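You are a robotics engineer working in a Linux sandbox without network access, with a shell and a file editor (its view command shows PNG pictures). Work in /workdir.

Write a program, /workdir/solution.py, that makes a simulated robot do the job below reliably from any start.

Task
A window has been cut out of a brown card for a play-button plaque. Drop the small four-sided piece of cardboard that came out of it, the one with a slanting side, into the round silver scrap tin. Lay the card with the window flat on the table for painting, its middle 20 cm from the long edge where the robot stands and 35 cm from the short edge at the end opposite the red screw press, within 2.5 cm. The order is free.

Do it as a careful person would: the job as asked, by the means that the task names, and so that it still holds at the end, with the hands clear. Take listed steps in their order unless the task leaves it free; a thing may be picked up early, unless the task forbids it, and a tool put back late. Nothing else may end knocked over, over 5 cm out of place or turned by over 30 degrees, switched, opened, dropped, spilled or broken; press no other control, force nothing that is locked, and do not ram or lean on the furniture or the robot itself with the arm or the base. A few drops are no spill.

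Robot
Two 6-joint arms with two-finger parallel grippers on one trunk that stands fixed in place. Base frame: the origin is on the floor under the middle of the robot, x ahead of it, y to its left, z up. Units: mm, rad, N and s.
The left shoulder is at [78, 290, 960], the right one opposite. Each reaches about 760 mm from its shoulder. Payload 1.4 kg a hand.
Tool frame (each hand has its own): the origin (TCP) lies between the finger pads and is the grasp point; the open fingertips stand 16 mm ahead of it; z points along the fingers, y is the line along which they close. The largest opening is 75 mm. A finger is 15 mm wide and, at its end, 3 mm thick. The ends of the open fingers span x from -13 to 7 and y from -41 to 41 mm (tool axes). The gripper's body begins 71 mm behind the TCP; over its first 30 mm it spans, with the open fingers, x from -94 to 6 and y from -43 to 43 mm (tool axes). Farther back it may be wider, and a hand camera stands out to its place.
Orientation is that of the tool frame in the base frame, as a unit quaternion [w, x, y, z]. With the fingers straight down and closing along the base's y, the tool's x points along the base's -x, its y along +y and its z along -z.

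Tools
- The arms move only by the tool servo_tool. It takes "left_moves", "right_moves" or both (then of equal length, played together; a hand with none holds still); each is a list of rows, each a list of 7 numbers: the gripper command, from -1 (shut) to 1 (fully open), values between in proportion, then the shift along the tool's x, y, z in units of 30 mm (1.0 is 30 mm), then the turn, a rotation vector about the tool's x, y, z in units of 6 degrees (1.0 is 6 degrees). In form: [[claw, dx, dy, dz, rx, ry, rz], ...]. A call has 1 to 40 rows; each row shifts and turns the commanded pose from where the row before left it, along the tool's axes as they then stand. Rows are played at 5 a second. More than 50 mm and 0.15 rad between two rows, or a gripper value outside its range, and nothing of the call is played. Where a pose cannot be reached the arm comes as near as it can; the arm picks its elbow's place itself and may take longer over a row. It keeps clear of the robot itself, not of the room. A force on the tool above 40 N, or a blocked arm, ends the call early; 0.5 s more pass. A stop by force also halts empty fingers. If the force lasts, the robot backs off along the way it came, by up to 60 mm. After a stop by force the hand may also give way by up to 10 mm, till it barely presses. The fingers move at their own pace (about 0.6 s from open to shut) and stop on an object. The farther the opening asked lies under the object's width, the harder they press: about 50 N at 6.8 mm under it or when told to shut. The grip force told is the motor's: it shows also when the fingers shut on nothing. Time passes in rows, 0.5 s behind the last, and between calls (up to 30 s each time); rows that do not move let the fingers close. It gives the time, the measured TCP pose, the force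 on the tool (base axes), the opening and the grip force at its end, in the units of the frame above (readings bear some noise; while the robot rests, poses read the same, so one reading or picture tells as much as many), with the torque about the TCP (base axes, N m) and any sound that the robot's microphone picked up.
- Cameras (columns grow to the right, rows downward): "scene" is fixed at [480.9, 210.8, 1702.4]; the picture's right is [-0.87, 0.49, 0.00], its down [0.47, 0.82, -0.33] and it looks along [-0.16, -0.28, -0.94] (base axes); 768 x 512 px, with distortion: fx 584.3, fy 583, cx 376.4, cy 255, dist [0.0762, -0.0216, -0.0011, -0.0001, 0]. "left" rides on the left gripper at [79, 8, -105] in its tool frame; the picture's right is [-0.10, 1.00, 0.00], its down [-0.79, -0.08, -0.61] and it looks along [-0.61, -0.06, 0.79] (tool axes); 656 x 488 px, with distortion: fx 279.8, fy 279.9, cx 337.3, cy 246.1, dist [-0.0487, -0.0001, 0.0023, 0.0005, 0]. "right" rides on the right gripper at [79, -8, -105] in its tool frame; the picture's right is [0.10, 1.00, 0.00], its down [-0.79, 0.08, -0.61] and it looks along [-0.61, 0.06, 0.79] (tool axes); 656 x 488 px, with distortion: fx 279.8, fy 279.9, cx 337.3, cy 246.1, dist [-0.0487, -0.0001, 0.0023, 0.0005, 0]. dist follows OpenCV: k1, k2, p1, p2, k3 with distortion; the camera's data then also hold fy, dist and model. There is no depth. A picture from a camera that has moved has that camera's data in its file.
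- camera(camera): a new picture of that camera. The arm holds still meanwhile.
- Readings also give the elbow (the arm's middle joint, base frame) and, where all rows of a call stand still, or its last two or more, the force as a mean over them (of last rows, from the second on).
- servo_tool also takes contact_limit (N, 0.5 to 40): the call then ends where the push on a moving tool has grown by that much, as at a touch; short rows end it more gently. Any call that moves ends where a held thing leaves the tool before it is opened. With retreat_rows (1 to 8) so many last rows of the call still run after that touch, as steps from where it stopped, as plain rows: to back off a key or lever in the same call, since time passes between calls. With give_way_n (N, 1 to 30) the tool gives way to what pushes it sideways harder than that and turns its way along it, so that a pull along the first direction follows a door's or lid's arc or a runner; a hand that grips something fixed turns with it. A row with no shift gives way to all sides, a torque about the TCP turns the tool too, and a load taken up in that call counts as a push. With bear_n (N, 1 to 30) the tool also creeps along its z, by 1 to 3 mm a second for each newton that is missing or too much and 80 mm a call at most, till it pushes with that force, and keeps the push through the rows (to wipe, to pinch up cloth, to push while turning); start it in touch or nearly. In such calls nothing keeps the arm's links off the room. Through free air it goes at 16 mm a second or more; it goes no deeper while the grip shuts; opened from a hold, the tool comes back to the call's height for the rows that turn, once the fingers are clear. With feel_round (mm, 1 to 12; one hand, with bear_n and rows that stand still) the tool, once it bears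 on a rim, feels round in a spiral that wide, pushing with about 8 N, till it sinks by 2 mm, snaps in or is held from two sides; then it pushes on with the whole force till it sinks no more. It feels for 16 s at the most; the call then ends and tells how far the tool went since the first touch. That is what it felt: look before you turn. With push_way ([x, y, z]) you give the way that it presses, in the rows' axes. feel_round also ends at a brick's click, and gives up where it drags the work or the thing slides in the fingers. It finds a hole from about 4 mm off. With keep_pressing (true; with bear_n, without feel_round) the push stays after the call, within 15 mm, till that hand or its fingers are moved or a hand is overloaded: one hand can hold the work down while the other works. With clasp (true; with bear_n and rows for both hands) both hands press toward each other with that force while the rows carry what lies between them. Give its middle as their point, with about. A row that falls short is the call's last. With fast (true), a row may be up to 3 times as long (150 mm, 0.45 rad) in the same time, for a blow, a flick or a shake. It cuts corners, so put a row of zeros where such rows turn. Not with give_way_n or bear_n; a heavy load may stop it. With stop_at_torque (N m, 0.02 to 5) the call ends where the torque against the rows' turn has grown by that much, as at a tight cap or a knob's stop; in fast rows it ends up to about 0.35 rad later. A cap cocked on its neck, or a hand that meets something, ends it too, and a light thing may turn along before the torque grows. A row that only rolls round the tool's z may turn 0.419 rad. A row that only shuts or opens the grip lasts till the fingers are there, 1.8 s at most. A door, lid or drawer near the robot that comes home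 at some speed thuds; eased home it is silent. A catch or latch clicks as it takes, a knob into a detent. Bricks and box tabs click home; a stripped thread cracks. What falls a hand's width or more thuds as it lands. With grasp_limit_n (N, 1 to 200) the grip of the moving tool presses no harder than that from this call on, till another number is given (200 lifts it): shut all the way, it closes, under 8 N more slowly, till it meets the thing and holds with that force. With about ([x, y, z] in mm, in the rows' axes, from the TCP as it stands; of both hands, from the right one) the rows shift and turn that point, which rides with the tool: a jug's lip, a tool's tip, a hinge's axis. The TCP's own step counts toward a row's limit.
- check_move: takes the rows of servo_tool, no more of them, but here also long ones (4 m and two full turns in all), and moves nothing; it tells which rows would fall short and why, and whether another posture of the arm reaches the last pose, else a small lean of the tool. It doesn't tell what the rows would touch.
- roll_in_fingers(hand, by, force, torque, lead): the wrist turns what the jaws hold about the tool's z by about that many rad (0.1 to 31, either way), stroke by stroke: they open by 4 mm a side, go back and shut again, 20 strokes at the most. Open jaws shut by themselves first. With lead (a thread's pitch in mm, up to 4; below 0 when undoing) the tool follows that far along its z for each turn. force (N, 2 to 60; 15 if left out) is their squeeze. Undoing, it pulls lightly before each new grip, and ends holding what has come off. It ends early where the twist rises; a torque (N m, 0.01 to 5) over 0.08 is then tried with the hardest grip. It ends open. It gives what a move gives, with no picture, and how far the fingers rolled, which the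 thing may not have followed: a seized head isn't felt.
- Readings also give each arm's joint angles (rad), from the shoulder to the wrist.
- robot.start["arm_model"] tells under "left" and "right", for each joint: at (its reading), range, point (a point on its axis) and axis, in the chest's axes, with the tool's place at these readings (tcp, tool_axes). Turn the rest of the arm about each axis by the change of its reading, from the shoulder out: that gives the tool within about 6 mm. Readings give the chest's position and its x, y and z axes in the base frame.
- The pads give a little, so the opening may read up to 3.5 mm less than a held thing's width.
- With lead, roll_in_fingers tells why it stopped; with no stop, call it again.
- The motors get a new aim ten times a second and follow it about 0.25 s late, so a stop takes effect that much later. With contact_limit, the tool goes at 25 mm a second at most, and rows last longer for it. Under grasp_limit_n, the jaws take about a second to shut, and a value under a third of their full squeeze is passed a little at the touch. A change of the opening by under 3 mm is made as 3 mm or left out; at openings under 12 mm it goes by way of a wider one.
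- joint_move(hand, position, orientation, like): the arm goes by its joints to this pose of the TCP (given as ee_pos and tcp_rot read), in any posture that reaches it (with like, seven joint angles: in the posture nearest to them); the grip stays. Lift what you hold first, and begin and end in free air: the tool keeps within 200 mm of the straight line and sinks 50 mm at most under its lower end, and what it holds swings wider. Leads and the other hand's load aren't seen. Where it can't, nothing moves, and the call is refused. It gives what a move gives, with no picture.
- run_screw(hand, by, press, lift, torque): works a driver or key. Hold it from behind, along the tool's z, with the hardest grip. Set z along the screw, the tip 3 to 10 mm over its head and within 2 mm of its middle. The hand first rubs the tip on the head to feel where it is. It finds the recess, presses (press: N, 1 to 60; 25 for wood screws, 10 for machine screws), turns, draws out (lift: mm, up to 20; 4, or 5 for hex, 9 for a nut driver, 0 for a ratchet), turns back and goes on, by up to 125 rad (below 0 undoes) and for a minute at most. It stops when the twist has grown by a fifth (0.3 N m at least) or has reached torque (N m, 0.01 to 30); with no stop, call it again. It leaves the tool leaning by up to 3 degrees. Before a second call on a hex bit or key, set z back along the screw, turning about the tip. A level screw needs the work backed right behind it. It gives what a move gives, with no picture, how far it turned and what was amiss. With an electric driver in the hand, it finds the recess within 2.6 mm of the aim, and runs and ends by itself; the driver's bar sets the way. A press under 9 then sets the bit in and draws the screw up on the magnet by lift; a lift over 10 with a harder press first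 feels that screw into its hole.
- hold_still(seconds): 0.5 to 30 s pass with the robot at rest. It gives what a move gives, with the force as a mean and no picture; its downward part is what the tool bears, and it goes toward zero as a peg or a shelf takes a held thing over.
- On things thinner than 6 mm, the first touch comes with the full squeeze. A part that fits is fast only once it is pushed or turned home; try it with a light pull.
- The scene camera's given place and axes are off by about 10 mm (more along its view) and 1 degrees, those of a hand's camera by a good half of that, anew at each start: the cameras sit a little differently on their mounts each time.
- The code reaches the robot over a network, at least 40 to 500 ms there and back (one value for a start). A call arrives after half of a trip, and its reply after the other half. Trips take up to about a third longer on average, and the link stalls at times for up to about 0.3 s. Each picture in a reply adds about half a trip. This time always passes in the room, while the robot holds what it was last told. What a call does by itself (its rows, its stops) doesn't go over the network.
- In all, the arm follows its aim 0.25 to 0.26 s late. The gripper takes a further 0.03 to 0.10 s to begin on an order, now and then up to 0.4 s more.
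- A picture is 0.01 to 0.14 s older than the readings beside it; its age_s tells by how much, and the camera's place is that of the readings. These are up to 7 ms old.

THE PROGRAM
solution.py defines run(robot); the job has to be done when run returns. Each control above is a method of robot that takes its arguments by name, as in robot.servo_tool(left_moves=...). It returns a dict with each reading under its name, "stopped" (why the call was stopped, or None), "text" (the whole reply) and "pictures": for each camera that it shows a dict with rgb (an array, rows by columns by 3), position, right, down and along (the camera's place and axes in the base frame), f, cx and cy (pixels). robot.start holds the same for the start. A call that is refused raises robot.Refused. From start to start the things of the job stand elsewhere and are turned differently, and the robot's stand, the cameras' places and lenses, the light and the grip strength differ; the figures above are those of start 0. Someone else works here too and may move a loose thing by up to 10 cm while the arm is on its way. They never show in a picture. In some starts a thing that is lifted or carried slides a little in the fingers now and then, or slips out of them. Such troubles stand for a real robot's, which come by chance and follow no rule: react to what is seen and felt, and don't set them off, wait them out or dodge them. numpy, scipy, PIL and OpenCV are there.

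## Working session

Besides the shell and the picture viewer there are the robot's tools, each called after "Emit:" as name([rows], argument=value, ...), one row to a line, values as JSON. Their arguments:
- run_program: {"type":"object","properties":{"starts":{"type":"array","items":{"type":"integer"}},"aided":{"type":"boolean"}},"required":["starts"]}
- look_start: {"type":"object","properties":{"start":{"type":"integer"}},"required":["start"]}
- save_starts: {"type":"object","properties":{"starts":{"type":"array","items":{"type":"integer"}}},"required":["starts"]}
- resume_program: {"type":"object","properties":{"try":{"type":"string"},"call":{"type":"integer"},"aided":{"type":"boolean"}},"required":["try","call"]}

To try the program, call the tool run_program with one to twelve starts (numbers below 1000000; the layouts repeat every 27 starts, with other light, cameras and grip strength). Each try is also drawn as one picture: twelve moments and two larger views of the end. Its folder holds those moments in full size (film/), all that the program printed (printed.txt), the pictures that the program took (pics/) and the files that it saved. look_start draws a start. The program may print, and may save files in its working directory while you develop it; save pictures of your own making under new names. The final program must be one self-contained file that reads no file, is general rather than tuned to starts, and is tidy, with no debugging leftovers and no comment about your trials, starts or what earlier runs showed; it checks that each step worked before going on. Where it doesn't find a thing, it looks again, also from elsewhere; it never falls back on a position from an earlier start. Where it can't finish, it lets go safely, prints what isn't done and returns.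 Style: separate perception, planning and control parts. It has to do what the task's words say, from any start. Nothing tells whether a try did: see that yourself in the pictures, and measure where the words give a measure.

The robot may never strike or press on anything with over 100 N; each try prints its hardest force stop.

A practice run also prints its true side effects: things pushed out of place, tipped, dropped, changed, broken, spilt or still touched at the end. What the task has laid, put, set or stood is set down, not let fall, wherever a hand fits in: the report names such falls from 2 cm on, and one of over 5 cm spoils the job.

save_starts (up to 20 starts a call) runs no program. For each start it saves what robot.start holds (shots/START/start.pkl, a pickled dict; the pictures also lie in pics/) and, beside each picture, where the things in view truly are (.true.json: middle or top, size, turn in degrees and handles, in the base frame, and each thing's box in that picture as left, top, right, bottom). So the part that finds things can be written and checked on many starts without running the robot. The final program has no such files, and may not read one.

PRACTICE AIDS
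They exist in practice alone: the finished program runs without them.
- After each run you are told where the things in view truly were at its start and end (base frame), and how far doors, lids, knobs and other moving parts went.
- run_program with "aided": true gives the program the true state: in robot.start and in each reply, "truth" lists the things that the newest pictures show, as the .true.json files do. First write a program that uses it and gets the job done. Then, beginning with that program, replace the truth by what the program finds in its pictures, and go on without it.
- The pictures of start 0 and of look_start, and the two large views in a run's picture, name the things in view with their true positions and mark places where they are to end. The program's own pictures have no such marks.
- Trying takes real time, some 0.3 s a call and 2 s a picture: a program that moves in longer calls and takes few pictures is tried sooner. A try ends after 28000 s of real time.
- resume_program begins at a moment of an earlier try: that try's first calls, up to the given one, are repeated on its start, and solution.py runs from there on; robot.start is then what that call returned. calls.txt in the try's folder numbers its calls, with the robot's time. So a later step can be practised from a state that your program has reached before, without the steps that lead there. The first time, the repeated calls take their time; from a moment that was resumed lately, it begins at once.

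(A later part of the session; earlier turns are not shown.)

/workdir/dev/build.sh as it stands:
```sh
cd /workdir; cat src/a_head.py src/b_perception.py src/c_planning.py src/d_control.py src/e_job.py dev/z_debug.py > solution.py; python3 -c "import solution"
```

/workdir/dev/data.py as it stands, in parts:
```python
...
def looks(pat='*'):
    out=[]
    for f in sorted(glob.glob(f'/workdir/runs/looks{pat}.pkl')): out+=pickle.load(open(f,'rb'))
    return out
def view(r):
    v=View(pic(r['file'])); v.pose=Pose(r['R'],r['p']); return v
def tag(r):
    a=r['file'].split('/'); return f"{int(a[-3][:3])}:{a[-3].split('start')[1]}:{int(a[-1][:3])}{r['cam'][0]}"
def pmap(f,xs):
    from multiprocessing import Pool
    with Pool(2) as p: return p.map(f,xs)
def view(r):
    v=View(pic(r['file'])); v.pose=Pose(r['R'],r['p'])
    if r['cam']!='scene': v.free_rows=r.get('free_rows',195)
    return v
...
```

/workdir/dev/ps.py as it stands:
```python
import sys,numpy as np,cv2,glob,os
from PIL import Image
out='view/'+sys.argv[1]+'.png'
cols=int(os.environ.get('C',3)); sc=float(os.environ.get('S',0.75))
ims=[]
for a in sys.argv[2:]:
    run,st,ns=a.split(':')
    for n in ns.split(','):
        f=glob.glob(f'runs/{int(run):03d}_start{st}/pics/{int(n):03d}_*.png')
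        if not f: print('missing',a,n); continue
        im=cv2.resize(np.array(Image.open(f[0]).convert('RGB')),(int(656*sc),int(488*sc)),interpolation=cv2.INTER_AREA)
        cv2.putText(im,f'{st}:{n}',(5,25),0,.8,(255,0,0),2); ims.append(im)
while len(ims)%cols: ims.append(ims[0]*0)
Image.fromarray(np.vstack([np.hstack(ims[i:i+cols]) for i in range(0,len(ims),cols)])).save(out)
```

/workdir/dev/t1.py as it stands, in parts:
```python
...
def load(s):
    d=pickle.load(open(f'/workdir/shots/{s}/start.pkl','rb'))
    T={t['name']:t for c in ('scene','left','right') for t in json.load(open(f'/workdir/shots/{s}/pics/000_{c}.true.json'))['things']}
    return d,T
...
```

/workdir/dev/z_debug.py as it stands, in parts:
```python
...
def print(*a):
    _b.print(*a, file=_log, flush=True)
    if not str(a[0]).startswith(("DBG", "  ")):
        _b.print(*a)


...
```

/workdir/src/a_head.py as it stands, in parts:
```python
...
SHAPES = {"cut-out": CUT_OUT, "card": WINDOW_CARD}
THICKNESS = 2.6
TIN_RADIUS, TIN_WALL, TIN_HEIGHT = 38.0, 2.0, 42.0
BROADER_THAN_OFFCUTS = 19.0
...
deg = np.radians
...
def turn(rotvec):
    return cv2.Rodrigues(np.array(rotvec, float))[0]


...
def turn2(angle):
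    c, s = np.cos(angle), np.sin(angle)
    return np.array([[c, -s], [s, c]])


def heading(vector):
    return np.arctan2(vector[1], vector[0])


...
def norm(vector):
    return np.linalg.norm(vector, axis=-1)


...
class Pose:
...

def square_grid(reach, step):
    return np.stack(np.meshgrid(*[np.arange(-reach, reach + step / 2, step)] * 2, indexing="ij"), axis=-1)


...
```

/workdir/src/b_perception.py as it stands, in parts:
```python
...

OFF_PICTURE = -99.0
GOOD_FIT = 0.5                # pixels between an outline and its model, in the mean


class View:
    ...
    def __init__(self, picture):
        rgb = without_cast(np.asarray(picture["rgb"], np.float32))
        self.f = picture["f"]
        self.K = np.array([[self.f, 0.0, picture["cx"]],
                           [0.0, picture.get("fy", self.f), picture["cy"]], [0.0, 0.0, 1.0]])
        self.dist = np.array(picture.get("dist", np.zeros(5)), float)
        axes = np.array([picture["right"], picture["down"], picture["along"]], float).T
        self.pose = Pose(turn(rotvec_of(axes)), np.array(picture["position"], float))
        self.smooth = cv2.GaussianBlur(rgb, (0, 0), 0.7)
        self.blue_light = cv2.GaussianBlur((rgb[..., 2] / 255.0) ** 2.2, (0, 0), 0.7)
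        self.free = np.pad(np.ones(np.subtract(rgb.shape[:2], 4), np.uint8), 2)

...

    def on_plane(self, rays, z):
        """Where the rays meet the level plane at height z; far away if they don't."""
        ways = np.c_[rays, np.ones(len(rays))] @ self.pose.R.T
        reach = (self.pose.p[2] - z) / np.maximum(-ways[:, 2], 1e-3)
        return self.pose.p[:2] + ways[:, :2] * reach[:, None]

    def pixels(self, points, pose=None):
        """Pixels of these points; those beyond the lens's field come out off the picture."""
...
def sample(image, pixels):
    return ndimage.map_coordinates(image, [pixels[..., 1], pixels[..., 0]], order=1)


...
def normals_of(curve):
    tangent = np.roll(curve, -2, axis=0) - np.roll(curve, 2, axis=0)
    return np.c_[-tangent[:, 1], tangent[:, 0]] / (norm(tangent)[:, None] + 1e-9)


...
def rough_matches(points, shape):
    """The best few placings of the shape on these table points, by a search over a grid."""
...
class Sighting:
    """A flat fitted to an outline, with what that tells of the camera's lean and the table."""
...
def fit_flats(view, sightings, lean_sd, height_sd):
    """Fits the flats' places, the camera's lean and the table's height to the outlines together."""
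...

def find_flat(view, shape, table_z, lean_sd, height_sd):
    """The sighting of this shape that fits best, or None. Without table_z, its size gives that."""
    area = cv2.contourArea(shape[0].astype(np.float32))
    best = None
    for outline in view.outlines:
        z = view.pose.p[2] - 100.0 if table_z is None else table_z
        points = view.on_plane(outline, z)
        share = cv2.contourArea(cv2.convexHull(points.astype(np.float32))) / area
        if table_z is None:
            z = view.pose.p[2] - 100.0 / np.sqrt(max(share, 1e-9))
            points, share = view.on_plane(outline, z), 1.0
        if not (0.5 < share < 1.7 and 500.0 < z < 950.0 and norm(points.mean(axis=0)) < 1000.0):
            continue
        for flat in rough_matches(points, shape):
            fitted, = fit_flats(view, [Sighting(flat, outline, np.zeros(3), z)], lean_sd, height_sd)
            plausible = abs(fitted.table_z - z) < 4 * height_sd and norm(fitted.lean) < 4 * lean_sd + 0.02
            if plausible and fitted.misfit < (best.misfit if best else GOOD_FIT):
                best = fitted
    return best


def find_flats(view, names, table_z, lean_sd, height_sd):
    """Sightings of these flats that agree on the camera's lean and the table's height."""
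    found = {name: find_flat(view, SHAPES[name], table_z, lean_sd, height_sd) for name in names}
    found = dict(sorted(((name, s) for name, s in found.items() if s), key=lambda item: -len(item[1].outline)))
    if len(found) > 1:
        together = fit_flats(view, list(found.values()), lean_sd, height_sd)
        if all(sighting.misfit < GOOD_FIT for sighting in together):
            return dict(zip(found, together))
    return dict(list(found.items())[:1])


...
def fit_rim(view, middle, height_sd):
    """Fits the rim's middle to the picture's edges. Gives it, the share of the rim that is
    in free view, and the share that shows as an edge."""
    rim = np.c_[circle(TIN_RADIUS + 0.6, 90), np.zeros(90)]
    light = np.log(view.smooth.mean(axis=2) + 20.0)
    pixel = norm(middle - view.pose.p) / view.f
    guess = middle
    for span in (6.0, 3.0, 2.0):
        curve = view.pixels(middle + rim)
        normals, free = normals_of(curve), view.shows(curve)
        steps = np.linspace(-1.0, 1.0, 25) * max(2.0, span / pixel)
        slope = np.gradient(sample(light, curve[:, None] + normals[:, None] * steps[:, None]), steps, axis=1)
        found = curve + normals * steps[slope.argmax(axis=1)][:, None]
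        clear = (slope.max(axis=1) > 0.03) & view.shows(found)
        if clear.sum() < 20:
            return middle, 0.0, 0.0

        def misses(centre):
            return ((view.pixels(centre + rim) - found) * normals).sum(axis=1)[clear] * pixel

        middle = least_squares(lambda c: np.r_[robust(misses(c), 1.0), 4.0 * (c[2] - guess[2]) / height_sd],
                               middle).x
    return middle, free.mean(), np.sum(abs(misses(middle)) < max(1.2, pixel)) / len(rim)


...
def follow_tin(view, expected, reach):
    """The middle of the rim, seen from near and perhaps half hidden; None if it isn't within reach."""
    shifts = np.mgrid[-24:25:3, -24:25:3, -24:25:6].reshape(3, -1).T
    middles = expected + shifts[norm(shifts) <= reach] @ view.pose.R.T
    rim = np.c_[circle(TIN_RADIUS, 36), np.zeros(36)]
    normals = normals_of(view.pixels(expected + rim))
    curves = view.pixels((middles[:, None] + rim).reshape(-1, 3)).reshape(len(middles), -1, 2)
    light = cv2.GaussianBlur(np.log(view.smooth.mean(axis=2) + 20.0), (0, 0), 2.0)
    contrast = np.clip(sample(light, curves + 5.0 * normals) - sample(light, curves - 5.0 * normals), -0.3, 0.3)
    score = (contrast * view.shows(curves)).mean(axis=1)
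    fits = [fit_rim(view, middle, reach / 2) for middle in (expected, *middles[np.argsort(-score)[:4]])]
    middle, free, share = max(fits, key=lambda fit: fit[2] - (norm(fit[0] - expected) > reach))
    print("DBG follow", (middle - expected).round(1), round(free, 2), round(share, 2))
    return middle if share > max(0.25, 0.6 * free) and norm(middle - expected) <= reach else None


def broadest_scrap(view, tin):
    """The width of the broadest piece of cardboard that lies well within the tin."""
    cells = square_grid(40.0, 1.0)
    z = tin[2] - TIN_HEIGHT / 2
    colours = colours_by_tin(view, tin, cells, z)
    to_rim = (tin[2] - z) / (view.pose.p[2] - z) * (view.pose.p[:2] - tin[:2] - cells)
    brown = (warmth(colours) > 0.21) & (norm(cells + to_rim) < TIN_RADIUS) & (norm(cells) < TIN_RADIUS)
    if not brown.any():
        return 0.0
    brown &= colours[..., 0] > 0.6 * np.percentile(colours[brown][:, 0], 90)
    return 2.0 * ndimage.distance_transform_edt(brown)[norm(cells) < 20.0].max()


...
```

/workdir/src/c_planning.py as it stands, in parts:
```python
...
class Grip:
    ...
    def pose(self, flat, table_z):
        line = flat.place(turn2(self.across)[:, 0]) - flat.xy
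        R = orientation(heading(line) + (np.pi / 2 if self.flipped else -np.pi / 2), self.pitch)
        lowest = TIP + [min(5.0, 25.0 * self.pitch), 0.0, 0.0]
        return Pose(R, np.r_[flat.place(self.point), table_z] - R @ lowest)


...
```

```bash
cd /workdir && cat dev/tf.py; grep -h "DBG follow" runs/01[678]_*/log.txt | wc -l; for f in runs/01[678]_*/log.txt; do grep -A1 "DBG dip 7.0" $f | grep follow | tr '\n' ' ' | sed 's/DBG follow//g'; echo -n " "; grep -h "DBG drop" $f | cut -c10- | tr '\n' ' '; echo $f | cut -c6-16; done
```

```text
import os; os.environ['OMP_NUM_THREADS']='1'
import sys;sys.path.insert(0,'/workdir/dev')
from data import *
cv2.setNumThreads(1)
N={'cut-out':'cardboard cut-out','card':'window card'}
def one(r):
    v=view(r);res=[]
    for n,sh in SHAPES.items():
        t=r['truth'].get(N[n])
        if t is None: continue
        flat=t[0][2]<763 and t[2]<3
        sight=t[0]-v.pose.p; pix=norm(sight)**2/-sight[2]/v.f
        inview=flat and v.shows(v.pixels(t[0]+np.c_[circle(35 if n=='cut-out' else 60,16),np.zeros(16)])).mean()>(0.55 if norm(sight)<200 else 0.99)
        f=find_flat(v,sh,r['z'],max(r['lean_sd'],float(os.environ.get('L',0))),max(r['height_sd'],float(os.environ.get('H',0))))
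        if f is None: res.append((tag(r),n,'miss' if inview else 'none',round(pix,1)))
        else:
            ok=flat and norm(f.flat.xy-t[0][:2])<45 and not f.flat.mirrored
            cam=Pose(turn(f.lean)@v.pose.R,v.pose.p); cells=f.flat.xy+square_grid(70.,2.).reshape(-1,2); o=distance_outside(cells,f.flat.loops())
            sh_=v.shows(v.pixels(np.c_[cells,np.full(len(cells),f.table_z)],cam))
            c=v.colours_at(cells,f.table_z+2.6,cam); a=c[(o<-3)&sh_]; b=c[(o>5)&(o<14)&sh_]
            st=[np.percentile(a[:,0],10),np.percentile(warmth(a),10),np.percentile(b[:,2],10),np.percentile(warmth(b),80)]
            res.append((tag(r),n,'ok' if ok else 'FALSE',round(pix,1),round(f.misfit,2),(f.flat.xy-t[0][:2]).round(),round(f.table_z),np.degrees(f.lean[:2]).round(1),np.array(st)))
    return res
R=sum(pmap(one,looks(sys.argv[1] if len(sys.argv)>1 else '*')),[])
from collections import Counter
print(Counter((r[1],r[2]) for r in R))
print('miss',*[f"{r[0]}/{r[1][:3]}/{r[3]}" for r in R if r[2]=='miss' and r[3]<2.6])
for r in R:
    if r[2]=='FALSE' or (r[2]=='ok' and r[4]>0.42): print(*r)
S=np.array([r[-1] for r in R if r[2]=='ok']); print('R in, warmth in, B out, warmth out'); print(np.percentile(S,[0,1,10,50,90,99,100],axis=0))
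111
 [-0.5  0.1 -0.9] 0.47 0.34  [-8. -9. 26.] [ 15. -50.  15.] dip 6 r 31.0 016_start10
 [-4.9 -1.  -1. ] 0.82 0.6  [ -9. -14.  28.] [  9. -55.  30.] dip 2 r 31.4 016_start22
 [ 4.   5.1 -1.5] 0.66 0.48  [ -4. -14.  28.] [ 22. -55.  30.] dip 4 r 30.2 016_start24
 [-2.3  2.   0.1] 0.43 0.31  [-18.  -1.  22.] [  3. -50.   0.] dip 4 r 30.8 [-18.  -0.  22.] [  1. -50.  -0.] dip 4 r 30.8 016_start26
 [ 1.6  0.4 -0.6] 0.4 0.36  [-17.  -3.  21.] [ 12. -55.   0.] dip 6 r 30.8 016_start28
 [-1.  -1.7 -0.3] 0.52 0.42  [ -7. -13.  26.] [ 38. -55.  15.] dip 4 r 31.1 016_start31
 016_start33
 [-6.   1.2  0.9] 0.43 0.34  [-18.  -0.  22.] [  2. -50.  -0.] dip 4 r 30.8 016_start34
 [-0.4 -0.4 -0.5] 0.74 0.61  [ -8. -13.  28.] [  9. -55.  30.] dip 2 r 32.8 016_start35
 [-0.6  1.3 -0.6] 0.5 0.42  [ -8. -11.  25.] [ 28. -55.  15.] dip 6 r 29.7 016_start38
 [ 3.7  4.6 -1.5] 0.71 0.51  [ -5. -16.  28.] [ 25. -55.  30.] dip 2 r 30.1 017_start33
 [ 0.2 -2.4  1.2] 0.38 0.29  [-17.  -5.  22.] [ 19. -50.   0.] dip 4 r 30.9 017_start40
 [-0.5 -1.4 -1.1] 0.44 0.38  [-12. -11.  25.] [ 20. -55.  15.] dip 4 r 31.0 017_start41
 [-0.1  0.5 -0.8] 0.5 0.42  [ -9. -12.  26.] [ 26. -55.  15.] dip 4 r 30.8 017_start42
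 [-1.9  0.6  0. ] 0.62 0.53  [-20.  -2.  22.] [  7. -50.   0.] dip 2 r 30.6 017_start43
 [-1.1  1.1  0.2] 0.41 0.31  [-18.  -3.  22.] [ 10. -50.  -0.] dip 4 r 30.9 017_start44
 [-1.6  0.8 -2.7] 0.71 0.62  [ -4. -15.  29.] [ 23. -55.  30.] dip 2 r 31.4 017_start45
 [ 0.4  1.4 -1.3] 0.38 0.38  [-18.  -1.  22.] [  4. -50.  -0.] dip 4 r 30.9 017_start46
 [-1.  -0.6 -1.1] 0.52 0.41  [-10. -11.  26.] [ 22. -50.  15.] dip 4 r 30.7 017_start47
 [-0.9  0.3 -0.6] 0.44 0.41  [-11.  -9.  25.] [ 11. -55.  15.] dip 6 r 31.1 017_start48
 [-1.2  0.3 -0.2] 0.52 0.44  [-14.  -9.  25.] [  9. -55.  15.] dip 4 r 31.1 017_start49
 [-0.2  1.2 -1.1] 0.74 0.52  [ -4. -15.  29.] [ 26. -55.  30.] dip 2 r 31.4 017_start50
 [-0.9  1.3 -0.2] 0.53 0.4  [-11. -12.  26.] [ 22. -55.  15.] dip 4 r 29.4 018_start51
 [ 0.5 -0.2  1.2] 0.63 0.54  [ -5. -14.  30.] [ 17. -50.  30.] dip 2 r 31.0 018_start52
 [2.5 0.9 0.2] 0.39 0.29  [-18.  -1.  21.] [  3. -55.   0.] dip 4 r 29.5 018_start53
 [-2.2  0.5 -0.5] 0.41 0.38  [-18.  -3.  22.] [ 10. -50.   0.] dip 4 r 30.7 018_start54
 [-0.2  0.7 -0.7] 0.41 0.36  [-18.  -4.  22.] [ 12. -55.   0.] dip 4 r 30.6 018_start55
 [-4.6 -0.6  0.9] 0.44 0.32  [-18.   1.  22.] [ -4. -50.  -0.] dip 4 r 30.8 018_start56
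 [-3.2 -3.4 -0.3] 0.77 0.57  [ -8. -12.  28.] [  8. -55.  30.] dip 0 r 34.0 018_start57
 [ -4.4 -11.1   0.1] 0.57 0.47  [-1.7 -6.3 -0.9] 0.51 0.39  [ -7. -14.  26.] [ 38. -55.  15.] dip 4 r 31.1 [ -6. -12.  25.] [ 37. -55.  15.] dip 6 r 31.1 018_start58
 [ 0.3  1.5 -0.6] 0.39 0.29  [-10.  -8.  26.] [  9. -55.  15.] dip 6 r 31.2 018_start59
 [ 2.4 -3.2 -1. ] 0.34 0.21  [-16.2   4.   -4.1] 0.48 0.24  [-19.  -0.  22.] [  2. -50.   0.] dip 2 r 30.8 [-18.  -0.  20.] [  1. -55.   0.] dip 4 r 29.6 [-18.  -0.  20.] [  1. -55.  -0.] dip 4 r 29.6 018_start61
 [ 0.2 -0.2 -0.3] 0.39 0.34  [-17.  -4.  21.] [ 15. -55.   0.] dip 6 r 30.8 018_start63
 [ 2.2 -5.8 -2.5] 0.33 0.21  [-2.6  1.6 -0.2] 0.42 0.37  [-18.  -1.  21.] [  6. -55.   0.] dip 6 r 30.8 [-18.  -1.  21.] [  5. -55.  -0.] dip 6 r 30.8 018_start66
```

```bash
cd /workdir && ls runs/018_start66/pics | grep png | tr '\n' ' '; ls runs/018_start61/pics | grep png | tr '\n' ' '; grep -n "pic #\|DBG dip" runs/018_start66/log.txt | tr '\n' ' '
```

```text
000_left.png 000_right.png 000_scene.png 002_left.png 005_right.png 006_scene.png 008_right.png 011_right.png 013_right.png 019_right.png 024_right.png 029_right.png 032_right.png 035_right.png 039_right.png 041_right.png 044_right.png 047_right.png 051_right.png 056_right.png 060_left.png 062_left.png 068_left.png 072_left.png 088_left.png 000_left.png 000_right.png 000_scene.png 002_left.png 005_right.png 006_scene.png 008_right.png 011_right.png 013_right.png 018_right.png 025_right.png 030_right.png 034_right.png 037_right.png 041_right.png 043_right.png 046_right.png 048_right.png 052_right.png 056_right.png 058_right.png 061_right.png 065_right.png 068_right.png 073_right.png 077_left.png 080_left.png 084_left.png 089_left.png 106_left.png 1:   pic #1 call 2 left 2:   pic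 #2 call 4 right 4:   pic #3 call 5 scene 6:   pic #4 call 7 right 8:   pic #5 call 9 right 11:   pic #6 call 11 right 16:   pic #7 call 16 right 22:   pic #8 call 20 right 26:   pic #9 call 24 right 27:DBG dip 36.0  31:   pic #10 call 26 right 32:DBG dip 12.0  37:   pic #11 call 29 right 38:DBG dip 7.0  40:   pic #12 call 32 right 42:   pic #13 call 34 right 45:   pic #14 call 36 right 46:DBG dip 36.0  51:   pic #15 call 39 right 52:DBG dip 12.0  57:   pic #16 call 42 right 58:DBG dip 7.0  60:   pic #17 call 46 right 63:   pic #18 call 49 left 67:   pic #19 call 51 left 72:   pic #20 call 56 left 77:   pic #21 call 59 left 84:   pic #22 call 72 left 
```

```bash
cd /workdir && C=3 S=0.7 python3 dev/ps.py a 18:66:29,32,35,44,47,51
```

```text
(no output)
```

View /workdir/view/a.png

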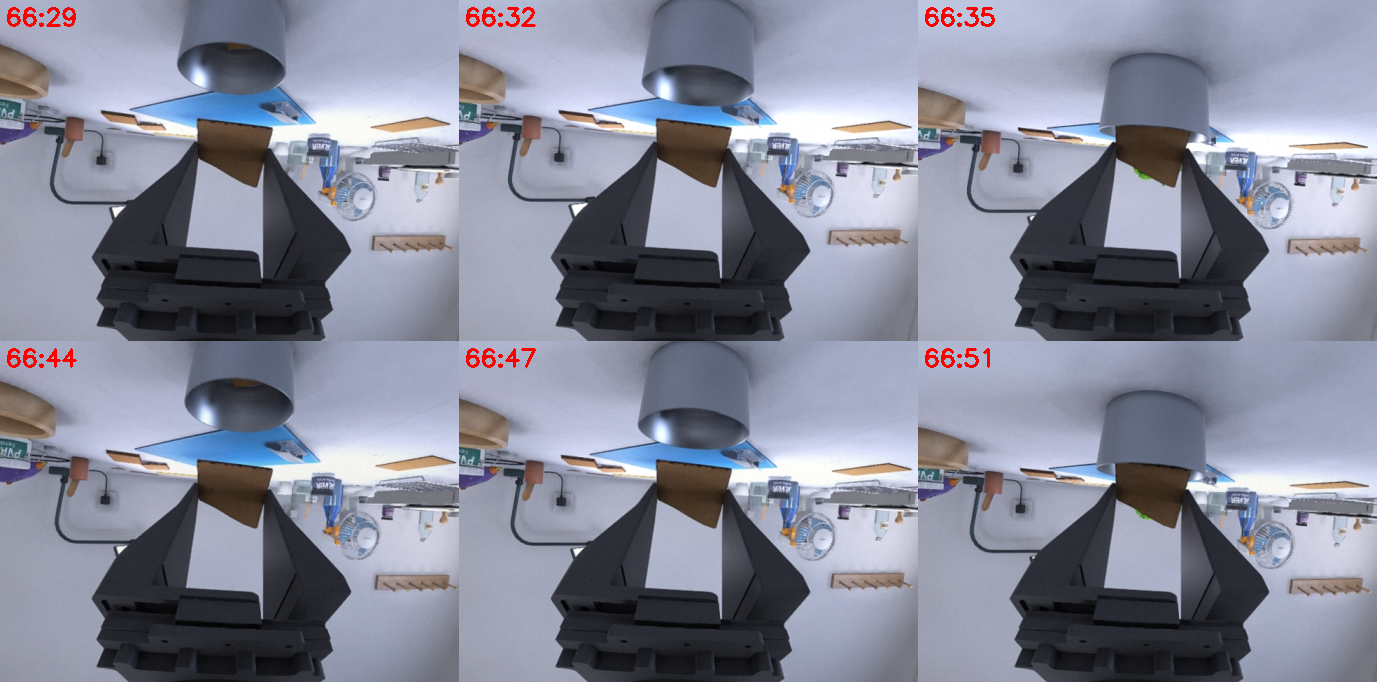

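```bash
cd /workdir && cat dev/td.py; cat dev/tt.py
```

```text
import sys;sys.path.insert(0,'/workdir/dev')
from data import *
ims=[];seen={}
for r in looks(sys.argv[1]):
    if r.get('tin') is not None and (str(r['start']) in sys.argv[2:] or len(sys.argv)==2):
        seen[r['start']]=seen.get(r['start'],0)+1
        if seen[r['start']]>int(os.environ.get("N",3)): continue
        low=Pose(*r['tool']).apply(r['load'])[:,2].min()-r['tin'][2]
        stage=r.get('stage',0 if low>18 else 1 if low>-8 else 2)
        if str(stage) not in os.environ.get('G','012'): continue
        v=view(r); im=pic(r['file'])['rgb'].copy(); print(tag(r),round(low),end=' '); m=follow_tin(v,r['tin'],(36.,12.,7.)[stage])
        for c,col in((r['tin'],(255,0,0)),(m,(0,255,0))):
            if c is not None:
                for p in v.pixels(c+np.c_[circle(38.6,24),np.zeros(24)]): cv2.circle(im,tuple(int(x) for x in p),1,col,-1)
        p=v.pixels(Pose(*r['tool']).apply(r['load'])); cv2.polylines(im,[p.astype(np.int32)],True,(255,255,0),1)
        cv2.putText(im,tag(r),(165,325),0,.6,(255,0,0),2); ims.append(im[40:340,160:520])
C=int(os.environ.get('C',3))
while len(ims)%C: ims.append(ims[0]*0)
Image.fromarray(np.vstack([np.hstack(ims[i:i+C]) for i in range(0,len(ims),C)])).save('/workdir/view/a.png')
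import os; os.environ['OMP_NUM_THREADS']='1'
import sys;sys.path.insert(0,'/workdir/dev')
from data import *
cv2.setNumThreads(1)
def stats(view,middle):
    inside = view.colours_at(middle[:2] + np.vstack([circle(r, 40) for r in range(6, 35, 4)]), middle[2])
    around = np.percentile(view.colours_at(middle[:2] + circle(52.0, 60), middle[2]).mean(axis=1), 60)
    light = inside.mean(axis=1)
    grey = (np.ptp(inside, axis=1) < 0.42 * inside.max(axis=1))&(warmth(inside) < 0.08)
    warm=warmth(inside)>=0.08
    return np.round([around,np.median(light)/around,grey.mean(),warm.mean(),np.percentile(light, 95)/np.percentile(light, 5)],2)
def one(r):
    v=view(r); t=r['truth'].get('scrap tin')
    if t is None or r.get('load') is not None or r['cam']!='scene' and r['p'][2]<r['z']+150: return []
    t=t[0]+[0,0,21]; vis=v.shows(v.pixels(t+np.c_[circle(38,24),np.zeros(24)])).mean()
    sight=v.pose.p-t; elev=np.degrees(np.arcsin(sight[2]/norm(sight)))
    hs=15. if r['cam']=='scene' else r['height_sd']
    f=find_tin(v,r['z'],hs); tol=45 if r['lean_sd']>deg(.55) else 22
    if f is not None:
        return [('ok' if norm(f[:2]-t[:2])<tol else 'FALSE',tag(r),round(vis,2),round(elev),round(norm(sight)),(f-t).round())]
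    if vis<0.8: return [('none',)]
    c=rim_candidates(v,r['z']+42); d=norm(c-t[:2]) if len(c) else [99]
    info='no candidate'
    if min(d)<tol:
        m,_,sh=fit_rim(v,np.r_[c[np.argmin(d)],r['z']+42],hs); info=f"{(m-t).round()} share {sh:.2f} {stats(v,m)}"
    return [('miss',tag(r),round(vis,2),round(elev),round(norm(sight)),info)]
R=sum(pmap(one,looks(sys.argv[1] if len(sys.argv)>1 else '*')),[])
from collections import Counter
print(Counter(r[0] for r in R))
for r in R:
    if r[0]=='FALSE' or (r[0]=='miss' and (r[4]<400 or r[1][-1]=='s')): print(*r)
```

```bash
cd /workdir && cat > dev/tw.py <<'E'
import os; os.environ['OMP_NUM_THREADS']='1'
import sys;sys.path.insert(0,'/workdir/dev')
from data import *
cv2.setNumThreads(1)
def wall_score(view, tin, reach, px=3.0, th=0.06):
    to_camera = (view.pose.p - tin)[:2]
    side = np.arccos(min(TIN_RADIUS / norm(to_camera), 1.0))
    angles = heading(to_camera) + side * np.r_[[-1.0] * 10, np.linspace(-0.8, 0.8, 12), [1.0] * 10]
    depths = np.r_[np.linspace(0.0, 0.9, 10), [1.0] * 12, np.linspace(0.9, 0.0, 10)] * TIN_HEIGHT
    wall = np.c_[(TIN_RADIUS + TIN_WALL / 2) * np.c_[np.cos(angles), np.sin(angles)], -depths]
    normals = normals_of(view.pixels(tin + wall))[2:-2]
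    shifts = np.mgrid[-12:13:1.5, -12:13:1.5, -4:5:2].reshape(3, -1).T
    shifts = shifts[norm(shifts) <= reach]
    curves = view.pixels(((tin + shifts)[:, None] + wall[2:-2]).reshape(-1, 3)).reshape(len(shifts), -1, 2)
    light = np.log(view.smooth.mean(axis=2) + 20.0)
    c = abs(sample(light, curves + px * normals) - sample(light, curves - px * normals))
    s = np.minimum(c / th, 1.0).mean(axis=1)
    s2 = np.minimum(c / 0.3, 1.0).mean(axis=1)
    return (c > th).mean(axis=1).max(), shifts[s2.argmax()], s2.max()
def one(r):
    v=view(r); rng=np.random.default_rng(0)
    a=wall_score(v,r['tin'],12.)
    neg=[]
    for k in range(24):
        d=rng.uniform(25,100); t=rng.uniform(0,6.3); e=r['tin']+d*np.array([np.cos(t),np.sin(t),0])
        if norm((v.pose.p-e)[:2])<60: continue
        neg.append(wall_score(v,e,12.)[0])
    return tag(r),round(a[0],2),a[1],round(a[2],2),np.sort(neg)[-3:].round(2)
R=[r for r in looks('01[4678]') if r.get('tin') is not None and r.get('stage')==2]
for x in pmap(one,R): print(*x)
E
python3 dev/tw.py
```

```text
14:13:32r 0.93 [ 7.5  4.5 -4. ] 0.69 [0.54 0.57 0.79]
14:14:31r 1.0 [ 9.  6. -4.] 0.78 [0.46 0.71 0.96]
14:18:47r 1.0 [ 4.5  9.  -4. ] 0.86 [0.64 0.75 1.  ]
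14:18:64r 1.0 [ 4.5  7.5 -4. ] 0.88 [0.68 0.68 0.96]
14:20:42r 0.89 [ 7.5  3.  -4. ] 0.66 [0.43 0.5  0.57]
14:21:34r 0.96 [ 7.5  4.5 -2. ] 0.74 [0.5  0.64 0.89]
14:22:148r 0.93 [ 7.5  4.5 -4. ] 0.73 [0.46 0.57 0.64]
14:23:33r 0.96 [ 3.  6. -2.] 0.79 [0.57 0.61 0.68]
14:25:33r 1.0 [ 6.   7.5 -2. ] 0.87 [0.71 0.71 1.  ]
16:10:44r 0.93 [ 4.5  3.  -2. ] 0.67 [0.46 0.5  0.54]
16:22:46r 0.96 [ 7.5  6.  -4. ] 0.78 [0.43 0.46 0.71]
16:24:60r 1.0 [ 4.5  9.  -2. ] 0.88 [0.61 0.75 0.96]
16:26:44r 0.93 [ 6.  3. -2.] 0.73 [0.46 0.5  0.5 ]
16:28:33r 0.93 [10.5  3.  -2. ] 0.77 [0.57 0.64 0.89]
16:31:37r 0.96 [ 4.5  7.5 -4. ] 0.72 [0.46 0.54 0.61]
16:34:31r 0.96 [ 9.   1.5 -4. ] 0.8 [0.5  0.54 0.68]
16:35:44r 0.96 [ 4.5  4.5 -2. ] 0.77 [0.46 0.46 0.68]
16:38:33r 1.0 [ 6.  9. -4.] 0.82 [0.57 0.57 0.96]
17:33:35r 1.0 [ 4.5  7.5 -2. ] 0.88 [0.64 0.79 0.96]
17:40:35r 0.96 [ 7.5  3.  -4. ] 0.79 [0.57 0.61 0.71]
17:41:32r 1.0 [ 9.   4.5 -4. ] 0.83 [0.68 0.75 0.96]
17:42:34r 0.96 [ 7.5  7.5 -4. ] 0.84 [0.43 0.71 0.96]
17:43:43r 0.96 [ 4.5  1.5 -2. ] 0.73 [0.5  0.57 0.79]
17:44:48r 0.93 [ 4.5  3.  -2. ] 0.69 [0.5  0.57 0.68]
17:45:34r 0.96 [ 3.  9. -4.] 0.83 [0.68 0.68 0.79]
17:46:36r 0.96 [ 9.   1.5 -4. ] 0.8 [0.5  0.5  0.86]
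17:47:34r 0.96 [ 6.  6. -4.] 0.8 [0.54 0.64 0.93]
17:48:34r 0.96 [ 6.  3. -2.] 0.69 [0.54 0.57 0.57]
17:49:32r 0.93 [ 7.5  4.5 -4. ] 0.61 [0.43 0.46 0.61]
17:50:37r 1.0 [ 4.5  7.5 -2. ] 0.8 [0.61 0.64 0.96]
18:51:35r 0.93 [ 6.   7.5 -4. ] 0.68 [0.57 0.61 0.61]
18:52:40r 0.96 [ 7.5  7.5 -2. ] 0.79 [0.71 0.75 0.96]
18:53:40r 0.96 [10.5  1.5 -2. ] 0.81 [0.5  0.57 0.93]
18:54:45r 0.96 [ 4.5  1.5 -2. ] 0.7 [0.61 0.75 0.75]
18:55:33r 0.96 [10.5  3.  -4. ] 0.8 [0.54 0.54 0.82]
18:56:34r 1.0 [ 6.  -1.5 -2. ] 0.7 [0.54 0.54 0.61]
18:57:49r 1.0 [ 6.   4.5 -2. ] 0.85 [0.57 0.71 0.96]
18:58:32r 1.0 [ 4.5  9.  -4. ] 0.78 [0.5  0.57 0.86]
18:58:46r 1.0 [ 4.5  9.  -4. ] 0.79 [0.5  0.61 0.96]
18:59:37r 0.96 [ 9.  6. -4.] 0.83 [0.54 0.61 0.86]
18:61:37r 1.0 [10.5  1.5 -4. ] 0.77 [0.46 0.46 0.86]
18:61:52r 1.0 [10.5  0.  -4. ] 0.78 [0.46 0.5  0.96]
18:61:68r 0.89 [10.5  0.  -2. ] 0.71 [0.5  0.57 0.96]
18:63:31r 0.96 [ 9.   1.5 -4. ] 0.77 [0.61 0.64 0.82]
18:66:35r 1.0 [ 9.  3. -4.] 0.77 [0.46 0.54 0.82]
18:66:51r 0.96 [ 9.   1.5 -4. ] 0.77 [0.43 0.43 0.82]
```

```bash
cd /workdir && cat > dev/tw2.py <<'E'
import os; os.environ['OMP_NUM_THREADS']='1'
import sys;sys.path.insert(0,'/workdir/dev')
from data import *
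cv2.setNumThreads(1)
def score(view, light, tin, r0, r1, H, px=1.5):
    to_camera = (view.pose.p - tin)[:2]
    side = np.arccos(min(TIN_RADIUS / norm(to_camera), 1.0))
    angles = heading(to_camera) + side * np.r_[[-1.0] * 10, np.linspace(-0.8, 0.8, 12), [1.0] * 10]
    depths = np.r_[np.linspace(0.0, 0.9, 10), [1.0] * 12, np.linspace(0.9, 0.0, 10)]
    wall = np.c_[(r0+(r1-r0)*depths)[:,None] * np.c_[np.cos(angles), np.sin(angles)], -depths*H]
    normals = normals_of(view.pixels(tin + wall))[2:-2]
    curves = view.pixels(tin + wall[2:-2])
    c = abs(sample(light, curves + px * normals) - sample(light, curves - px * normals))
    return np.minimum(c/.3,1)
def one(r):
    v=view(r); m=follow_tin(v,r['tin'],12.)
    if m is None: return None
    light = np.log(v.smooth.mean(axis=2) + 20.0)
    G=[(a,b,H) for a in np.arange(35,41,.5) for b in np.arange(32,41,.5) for H in np.arange(38,48,1.)]
    S=[score(v,light,m,*g).mean() for g in G]
    return tag(r),G[np.argmax(S)],round(max(S),2)
R=[r for r in looks('01[8]') if r.get('tin') is not None and r.get('stage')==1]
import builtins
X=[x for x in pmap(one,R) if x]
print(np.array([x[1] for x in X]))
E
python3 dev/tw2.py | grep -v DBG; grep -o '"name": "scrap tin"[^}]*' shots/0/pics/000_scene.true.json | head -2; python3 -c "
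import json;print([t for t in json.load(open('shots/0/pics/000_scene.true.json'))['things'] if 'tin' in t['name']])"
```

```text
[[39.5 35.5 38. ]
 [39.  35.  42. ]
 [38.5 35.  41. ]
 [39.5 35.  42. ]
 [39.  35.  42. ]
 [39.5 34.5 43. ]
 [39.5 34.5 42. ]
 [38.5 35.5 40. ]
 [38.5 35.  40. ]
 [38.5 35.  41. ]
 [39.5 35.  42. ]
 [39.  35.5 41. ]
 [38.5 35.5 39. ]
 [39.  35.  42. ]
 [39.  35.5 38. ]
 [39.  35.  40. ]]
"name": "scrap tin", "centre": [504.0, -230.0, 781.0], "size": [80.0, 78.0, 42.0], "yaw": 157.0, "tilt": 0, "foot_top_z": [760.0, 802.0], "box": [206, 190, 258, 241]
[{'name': 'scrap tin', 'centre': [504.0, -230.0, 781.0], 'size': [80.0, 78.0, 42.0], 'yaw': 157.0, 'tilt': 0, 'foot_top_z': [760.0, 802.0], 'box': [206, 190, 258, 241]}]
```

```bash
cd /workdir && cat > dev/tw.py <<'E'
import os; os.environ['OMP_NUM_THREADS']='1'
import sys;sys.path.insert(0,'/workdir/dev')
from data import *
cv2.setNumThreads(1)
def wall_score(view, tin, reach, px=2.0, th=0.06):
    to_camera = (view.pose.p - tin)[:2]
    side = np.arccos(min(TIN_RADIUS / norm(to_camera), 1.0))
    angles = heading(to_camera) + side * np.r_[[-1.0] * 10, np.linspace(-0.8, 0.8, 12), [1.0] * 10]
    depths = np.r_[np.linspace(0.0, 0.9, 10), [1.0] * 12, np.linspace(0.9, 0.0, 10)]
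    wall = np.c_[(39-4*depths)[:,None] * np.c_[np.cos(angles), np.sin(angles)], -depths*TIN_HEIGHT]
    normals = normals_of(view.pixels(tin + wall))[2:-2]
    shifts = np.mgrid[-14:14.1:1., -14:14.1:1., -6:7:1.5].reshape(3, -1).T
    shifts = shifts[norm(shifts) <= reach]
    curves = view.pixels(((tin + shifts)[:, None] + wall[2:-2]).reshape(-1, 3)).reshape(len(shifts), -1, 2)
    light = np.log(view.smooth.mean(axis=2) + 20.0)
    c = abs(sample(light, curves + px * normals) - sample(light, curves - px * normals))
    s2 = np.minimum(c / 0.3, 1.0).mean(axis=1)
    k=s2.argmax()
    return (c[k] > th).mean(), shifts[k], s2.max()
def one(r):
    v=view(r); rng=np.random.default_rng(0)
    a=wall_score(v,r['tin'],14.)
    neg=[]
    for k in range(16):
        d=rng.uniform(30,100); t=rng.uniform(0,6.3); e=r['tin']+d*np.array([np.cos(t),np.sin(t),0])
        if norm((v.pose.p-e)[:2])<60: continue
        neg.append(wall_score(v,e,14.)[0])
    m=follow_tin(v,r['tin'],14.)
    return tag(r),round(a[0],2),a[1],round(a[2],2),np.sort(neg)[-3:].round(2),None if m is None else (m-r['tin']).round(1)
R=[r for r in looks('01[678]') if r.get('tin') is not None and r.get('stage')==2]
for x in pmap(one,R): print(*x)
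E
python3 dev/tw.py | grep -v DBG
```

```text
16:10:44r 0.89 [ 0.   0.  -1.5] 0.64 [0.39 0.43 0.43] [-0.4  0.2 -1. ]
16:22:46r 0.96 [ 1.   1.  -1.5] 0.82 [0.36 0.39 0.39] [ 0.5  0.8 -1.4]
16:24:60r 1.0 [ 0.   3.  -1.5] 0.9 [0.46 0.57 0.61] [ 6.3  7.1 -1.6]
16:26:44r 0.96 [-1.  1.  0.] 0.74 [0.39 0.39 0.43] [-2.2  2.1  0.1]
16:28:33r 0.93 [2. 0. 0.] 0.8 [0.36 0.39 0.57] [ 1.8  0.3 -0.6]
16:31:37r 0.89 [ 0.   1.  -1.5] 0.74 [0.36 0.36 0.43] [-0.6 -0.7 -0.8]
16:34:31r 0.96 [-1.  0.  0.] 0.79 [0.39 0.46 0.46] [-6.2  1.2  1. ]
16:35:44r 0.93 [-1. -1.  0.] 0.76 [0.32 0.39 0.39] [-0.5 -0.6 -0.5]
16:38:33r 1.0 [-1.  1.  0.] 0.76 [0.39 0.43 0.43] [-0.6  1.2 -0.7]
17:33:35r 1.0 [-1.  1.  0.] 0.89 [0.5  0.61 0.61] [ 4.3  4.6 -1.5]
17:40:35r 0.96 [ 0.   0.  -1.5] 0.76 [0.36 0.39 0.43] [ 0.1 -2.4  0.9]
17:41:32r 1.0 [ 1.   0.  -1.5] 0.85 [0.39 0.43 0.43] [-0.4 -1.3 -1.2]
17:42:34r 0.96 [ 1.   2.  -1.5] 0.83 [0.39 0.39 0.43] [-0.   0.6 -0.9]
17:43:43r 0.93 [-2.  0.  0.] 0.67 [0.46 0.64 0.71] [-1.8  0.6 -0. ]
17:44:48r 0.89 [-3.   0.   1.5] 0.66 [0.43 0.46 0.68] [-1.1  1.1  0.2]
17:45:34r 0.93 [-2.   1.  -1.5] 0.84 [0.39 0.46 0.54] [-1.3  1.4 -2.8]
17:46:36r 0.93 [ 1.   1.  -1.5] 0.8 [0.39 0.39 0.43] [-0.3  1.2 -0.8]
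17:47:34r 0.93 [ 0.   1.  -1.5] 0.77 [0.43 0.43 0.5 ] [-0.8 -0.5 -1.2]
17:48:34r 0.86 [-1.  0.  0.] 0.69 [0.32 0.32 0.39] [-0.9  0.3 -0.7]
17:49:32r 0.93 [-1.  0.  0.] 0.58 [0.36 0.36 0.43] [-1.1  0.3 -0.2]
17:50:37r 0.93 [-1.  1.  0.] 0.84 [0.43 0.43 0.57] [ 0.3  1.8 -1.3]
18:51:35r 0.93 [-2.  1.  0.] 0.69 [0.39 0.39 0.43] [-1.1  1.2 -0.1]
18:52:40r 1.0 [2. 2. 0.] 0.78 [0.46 0.46 0.5 ] [0.6 0.  1.1]
18:53:40r 0.93 [1. 0. 0.] 0.8 [0.36 0.36 0.57] [2.2 0.9 0.2]
18:54:45r 0.96 [-2.  0.  0.] 0.71 [0.64 0.71 0.71] [-2.2  0.5 -0.5]
18:55:33r 0.93 [-1.  0.  0.] 0.78 [0.39 0.39 0.39] [ 0.2  0.8 -0.8]
18:56:34r 0.96 [-1. -1.  0.] 0.67 [0.43 0.5  0.68] [-3.8 -1.   0.5]
18:57:49r 1.0 [ 1.   1.  -1.5] 0.88 [0.46 0.57 0.57] [-3.6 -3.8 -0.2]
18:58:32r 0.89 [ 0.   2.  -1.5] 0.8 [0.39 0.39 0.43] [ -4.8 -12.3   0.3]
18:58:46r 0.93 [ 0.   2.  -1.5] 0.79 [0.36 0.39 0.43] [ -4.8 -11.1   0.2]
18:59:37r 0.93 [-1.  1.  0.] 0.81 [0.36 0.39 0.39] [ 0.5  1.5 -0.6]
18:61:37r 1.0 [0. 2. 0.] 0.78 [0.39 0.39 0.43] [ 4.7 -2.7 -1.9]
18:61:52r 0.93 [-1.  0.  0.] 0.77 [0.36 0.39 0.57] None
18:61:68r 0.93 [ 6.  -1.  -1.5] 0.78 [0.39 0.39 0.61] None
18:63:31r 0.96 [-1. -1.  0.] 0.76 [0.36 0.39 0.39] [ 0.3 -0.2 -0.3]
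18:66:35r 0.96 [-1.  2.  0.] 0.74 [0.32 0.36 0.39] None
18:66:51r 0.93 [-1.  0.  0.] 0.74 [0.36 0.36 0.39] [-5.1  1.7  0.5]
```

```bash
cd /workdir && cp -r src /tmp/src_before && python3 - <<'E'
import re
p='src/a_head.py'; s=open(p).read()
s=s.replace("TIN_RADIUS, TIN_WALL, TIN_HEIGHT = 38.0, 2.0, 42.0","TIN_RADIUS, TIN_WALL, TIN_HEIGHT, TIN_TAPER = 38.0, 2.0, 42.0, 4.0")
s=s.replace('''def square_grid(''','''def hull_area(points):
    return max(cv2.contourArea(cv2.convexHull(points.astype(np.float32))), 1e-6)


def square_grid(''')
open(p,'w').write(s)

p='src/b_perception.py'; s=open(p).read()
s=s.replace('''        self.blue_light =''','''        self.log_light = np.log(self.smooth.mean(axis=2) + 20.0)
        self.blue_light =''')
s=s.replace('''    def on_plane(self, rays, z):
        """Where the rays meet the level plane at height z; far away if they don't."""
        ways = np.c_[rays, np.ones(len(rays))] @ self.pose.R.T
''','''    def on_plane(self, rays, z, lean=NO_LEAN):
        """Where the rays meet the level plane at height z; far away if they don't."""
        ways = np.c_[rays, np.ones(len(rays))] @ (turn(lean) @ self.pose.R).T
''')
s=s.replace('''OFF_PICTURE = -99.0
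''','''OFF_PICTURE = -99.0
NO_LEAN = np.zeros(3)
''')
a=s.index('def find_flat(view'); b=s.index('def find_flats(')
s=s[:a]+'''def first_guesses(view, outline, area, table_z, lean_sd):
    """Leans of the camera and heights of the table to fit from: as known, and as the area has it."""
    if table_z is None:
        share = hull_area(view.on_plane(outline, view.pose.p[2] - 100.0)) / area
        return [(NO_LEAN, view.pose.p[2] - 100.0 / np.sqrt(share))]
    sight = view.pose.R @ np.r_[outline.mean(axis=0), 1.0]
    nods = np.outer(np.linspace(-3.0, 3.0, 25) * lean_sd, np.r_[turn2(heading(sight))[:, 1], 0.0])
    nod = min(nods, key=lambda lean: abs(hull_area(view.on_plane(outline, table_z, lean)) - area))
    return [(lean, table_z) for lean in ([NO_LEAN, nod] if norm(nod) > deg(1.6) else [NO_LEAN])]


def find_flat(view, shape, table_z, lean_sd, height_sd):
    """The sighting of this shape that fits best, or None. Without table_z, its size gives that."""
    area, best = hull_area(shape[0]), None
    for outline in view.outlines:
        for lean, z in first_guesses(view, outline, area, table_z, lean_sd):
            points = view.on_plane(outline, z, lean)
            if not (0.5 < hull_area(points) / area < 1.7 and 500.0 < z < 950.0
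                    and norm(points.mean(axis=0)) < 1000.0):
                continue
            for flat in rough_matches(points, shape):
                fitted, = fit_flats(view, [Sighting(flat, outline, lean, z)], lean_sd, height_sd)
                plausible = abs(fitted.table_z - z) < 4 * height_sd and norm(fitted.lean) < 4 * lean_sd + 0.02
                if plausible and fitted.misfit < (best.misfit if best else GOOD_FIT):
                    best = fitted
    return best


'''+s[b:]
s=s.replace('''    light = np.log(view.smooth.mean(axis=2) + 20.0)
    pixel = norm(middle''','''    pixel = norm(middle''')
s=s.replace('''        slope = np.gradient(sample(light, curve[:, None] + normals[:, None] * steps[:, None]), steps, axis=1)
''','''        light = sample(view.log_light, curve[:, None] + normals[:, None] * steps[:, None])
        slope = np.gradient(light, steps, axis=1)
''')
s=s.replace("cv2.GaussianBlur(np.log(view.smooth.mean(axis=2) + 20.0), (0, 0), 2.0)","cv2.GaussianBlur(view.log_light, (0, 0), 2.0)")
s=s.replace('''def broadest_scrap(''','''def shows_tin_wall(view, tin):
    """Whether the outline of the tin's wall is at this place; for a camera too low to see the rim."""
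    to_camera = (view.pose.p - tin)[:2]
    round_wall = np.r_[[-1.0] * 10, np.linspace(-0.8, 0.8, 12), [1.0] * 10]
    down_wall = np.r_[np.linspace(0.0, 0.9, 10), [1.0] * 12, np.linspace(0.9, 0.0, 10)]
    angles = heading(to_camera) + round_wall * np.arccos(min(TIN_RADIUS / norm(to_camera), 1.0))
    radii = TIN_RADIUS + TIN_WALL / 2 - TIN_TAPER * down_wall
    wall = tin + np.c_[radii * np.cos(angles), radii * np.sin(angles), -TIN_HEIGHT * down_wall]
    across = 2.0 * normals_of(view.pixels(wall))[2:-2]
    shifts = np.mgrid[-6:7, -6:7, -3:4:1.5].reshape(3, -1).T
    curves = view.pixels((shifts[:, None] + wall[2:-2]).reshape(-1, 3)).reshape(len(shifts), -1, 2)
    contrast = abs(sample(view.log_light, curves + across) - sample(view.log_light, curves - across))
    best = contrast[np.minimum(contrast, 0.3).mean(axis=1).argmax()]
    print("DBG wall", shifts[np.minimum(contrast, 0.3).mean(axis=1).argmax()], round(np.mean(best > 0.06), 2))
    return np.mean(best > 0.06) > 0.75


def broadest_scrap(''')
open(p,'w').write(s)
E
cat > dev/tl.py <<'E'
import os; os.environ['OMP_NUM_THREADS']='1'
import sys;sys.path.insert(0,'/workdir/dev')
from data import *
if os.environ.get('OLD'): exec(open('/tmp/src_before/b_perception.py').read())
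cv2.setNumThreads(1)
N={'cut-out':'cardboard cut-out','card':'window card'}
def one(r):
    v=view(r);res=[]; rng=np.random.default_rng(r['index']+r['start'])
    P=v.pose
    for n,sh in SHAPES.items():
        v.pose=P
        f0=find_flat(v,sh,r['z'],r['lean_sd'],r['height_sd'])
        base=Pose(turn(f0.lean)@P.R,P.p) if f0 else P
        a=rng.uniform(0,6.3); lean=deg(rng.uniform(3,8))*np.array([np.cos(a),np.sin(a),0])
        v.pose=Pose(turn(lean)@base.R,P.p); z=(f0.table_z if f0 else r['z'])+rng.normal(0,12)
        t0=time.time(); f=find_flat(v,sh,z,deg(3),20.); dt=time.time()-t0
        d=norm(P.p-np.r_[f0.flat.xy,760]) if f0 else 0
        if f0 is None: res.append((tag(r),n,'none' if f is None else 'NEW',d,dt,None if f is None else (f.flat.xy.round(),r['truth'].get(N[n],[0])[0])))
        elif f is None: res.append((tag(r),n,'miss',d,dt,np.degrees(lean).round(1)))
        else: res.append((tag(r),n,'ok' if norm(f.flat.xy-f0.flat.xy)<20 and f.flat.mirrored==f0.flat.mirrored else 'FALSE',d,dt,(f.flat.xy-f0.flat.xy).round()))
    return res
L=[r for r in looks(sys.argv[1]) if r['cam']!='scene' and r.get('load') is None and r['p'][2]>r['z']+190]
R=sum(pmap(one,L),[])
from collections import Counter
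print(sorted(Counter((r[1],r[2]) for r in R).items()),'time',np.mean([r[4] for r in R]).round(2),np.max([r[4] for r in R]).round(2))
for r in R:
    if r[2] in('FALSE','NEW') or (r[2]=='miss' and not os.environ.get('OLD')): print(r[0],r[1],r[2],round(r[3]),r[5])
E
time OLD=1 python3 dev/tl.py '01[78]' | head -8; time python3 dev/tl.py '01[78]'
```

```text
[(('card', 'NEW'), 6), (('card', 'miss'), 21), (('card', 'none'), 82), (('card', 'ok'), 31), (('cut-out', 'miss'), 1), (('cut-out', 'none'), 84), (('cut-out', 'ok'), 55)] time 0.19 0.89
18:58:55l card NEW 0 (array([409., 257.]), 0)
18:58:65l card NEW 0 (array([410., 254.]), 0)
18:58:76l card NEW 0 (array([409., 256.]), 0)
18:58:79l card NEW 0 (array([410., 251.]), 0)
18:58:83l card NEW 0 (array([409., 258.]), 0)
18:58:86l card NEW 0 (array([409., 257.]), 0)
[(('card', 'none'), 71), (('card', 'ok'), 69), (('cut-out', 'none'), 84), (('cut-out', 'ok'), 56)] time 0.39 0.88
real	0m56.908s
user	1m45.595s
sys	0m1.880s

real	1m27.491s
user	2m40.383s
sys	0m2.102s
```

```bash
cd /workdir && time python3 dev/tl.py '01[46]'; time python3 dev/tf.py '01[67]' | grep -v DBG | cut -c1-300
```

```text
[(('card', 'none'), 88), (('card', 'ok'), 53), (('cut-out', 'NEW'), 1), (('cut-out', 'none'), 55), (('cut-out', 'ok'), 85)] time 0.43 1.21
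16:24:65r cut-out NEW 0 (array([589.,  47.]), array([ 512., -121.,  783.]))
Counter({('card', 'none'): 213, ('cut-out', 'none'): 203, ('cut-out', 'ok'): 185, ('card', 'ok'): 155, ('card', 'miss'): 21, ('cut-out', 'miss'): 1})
miss 16:22:17r/cut/1.0
16:38:50l card ok 0.8 0.48 [ 2. -3.] 760 [-0.  -0.1] [119.39   0.31 132.97  -0.01]
R in, warmth in, B out, warmth out
[[ 66.72   0.23  40.31  -0.04]
 [ 79.96   0.25 103.45  -0.03]
 [105.82   0.27 131.    -0.02]
 [134.32   0.3  159.78  -0.01]
 [163.19   0.31 202.88   0.  ]
 [176.8    0.32 221.56   0.01]
 [213.22   0.32 242.54   0.02]]
real	1m44.382s
user	3m18.889s
sys	0m2.388s

real	1m9.397s
user	2m13.867s
sys	0m1.750s
```

```bash
cd /workdir && python3 dev/te.py '01[67]' | cut -c1-600; grep -c "" runs/018_start58/log.txt; for f in runs/01[678]_*/log.txt; do awk '/DBG look left/{n++} /DBG edges/{printf "%d ", n; n=0}' $f; echo -n "| "; done
```

```text
340 long 159 short 74 time 0.07539287174449247
long errs [0.7 1.8 2.9] short [0.75 3.18 3.9 ]
no long, scene []
survey misses []
114
1 4 | 1 4 | 1 4 | 1 4 | 1 4 | 1 4 | | 1 4 | 1 4 | 1 6 | 1 4 | 1 4 | 2 4 | 1 4 | 1 4 | 1 4 | 1 4 | 1 4 | 1 4 | 1 4 | 1 4 | 1 4 | 1 3 4 | 1 4 | 1 6 | 1 4 | 1 4 | 1 4 | 1 4 | | 1 4 | 1 4 | 1 4 4 | 1 4 | 
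```

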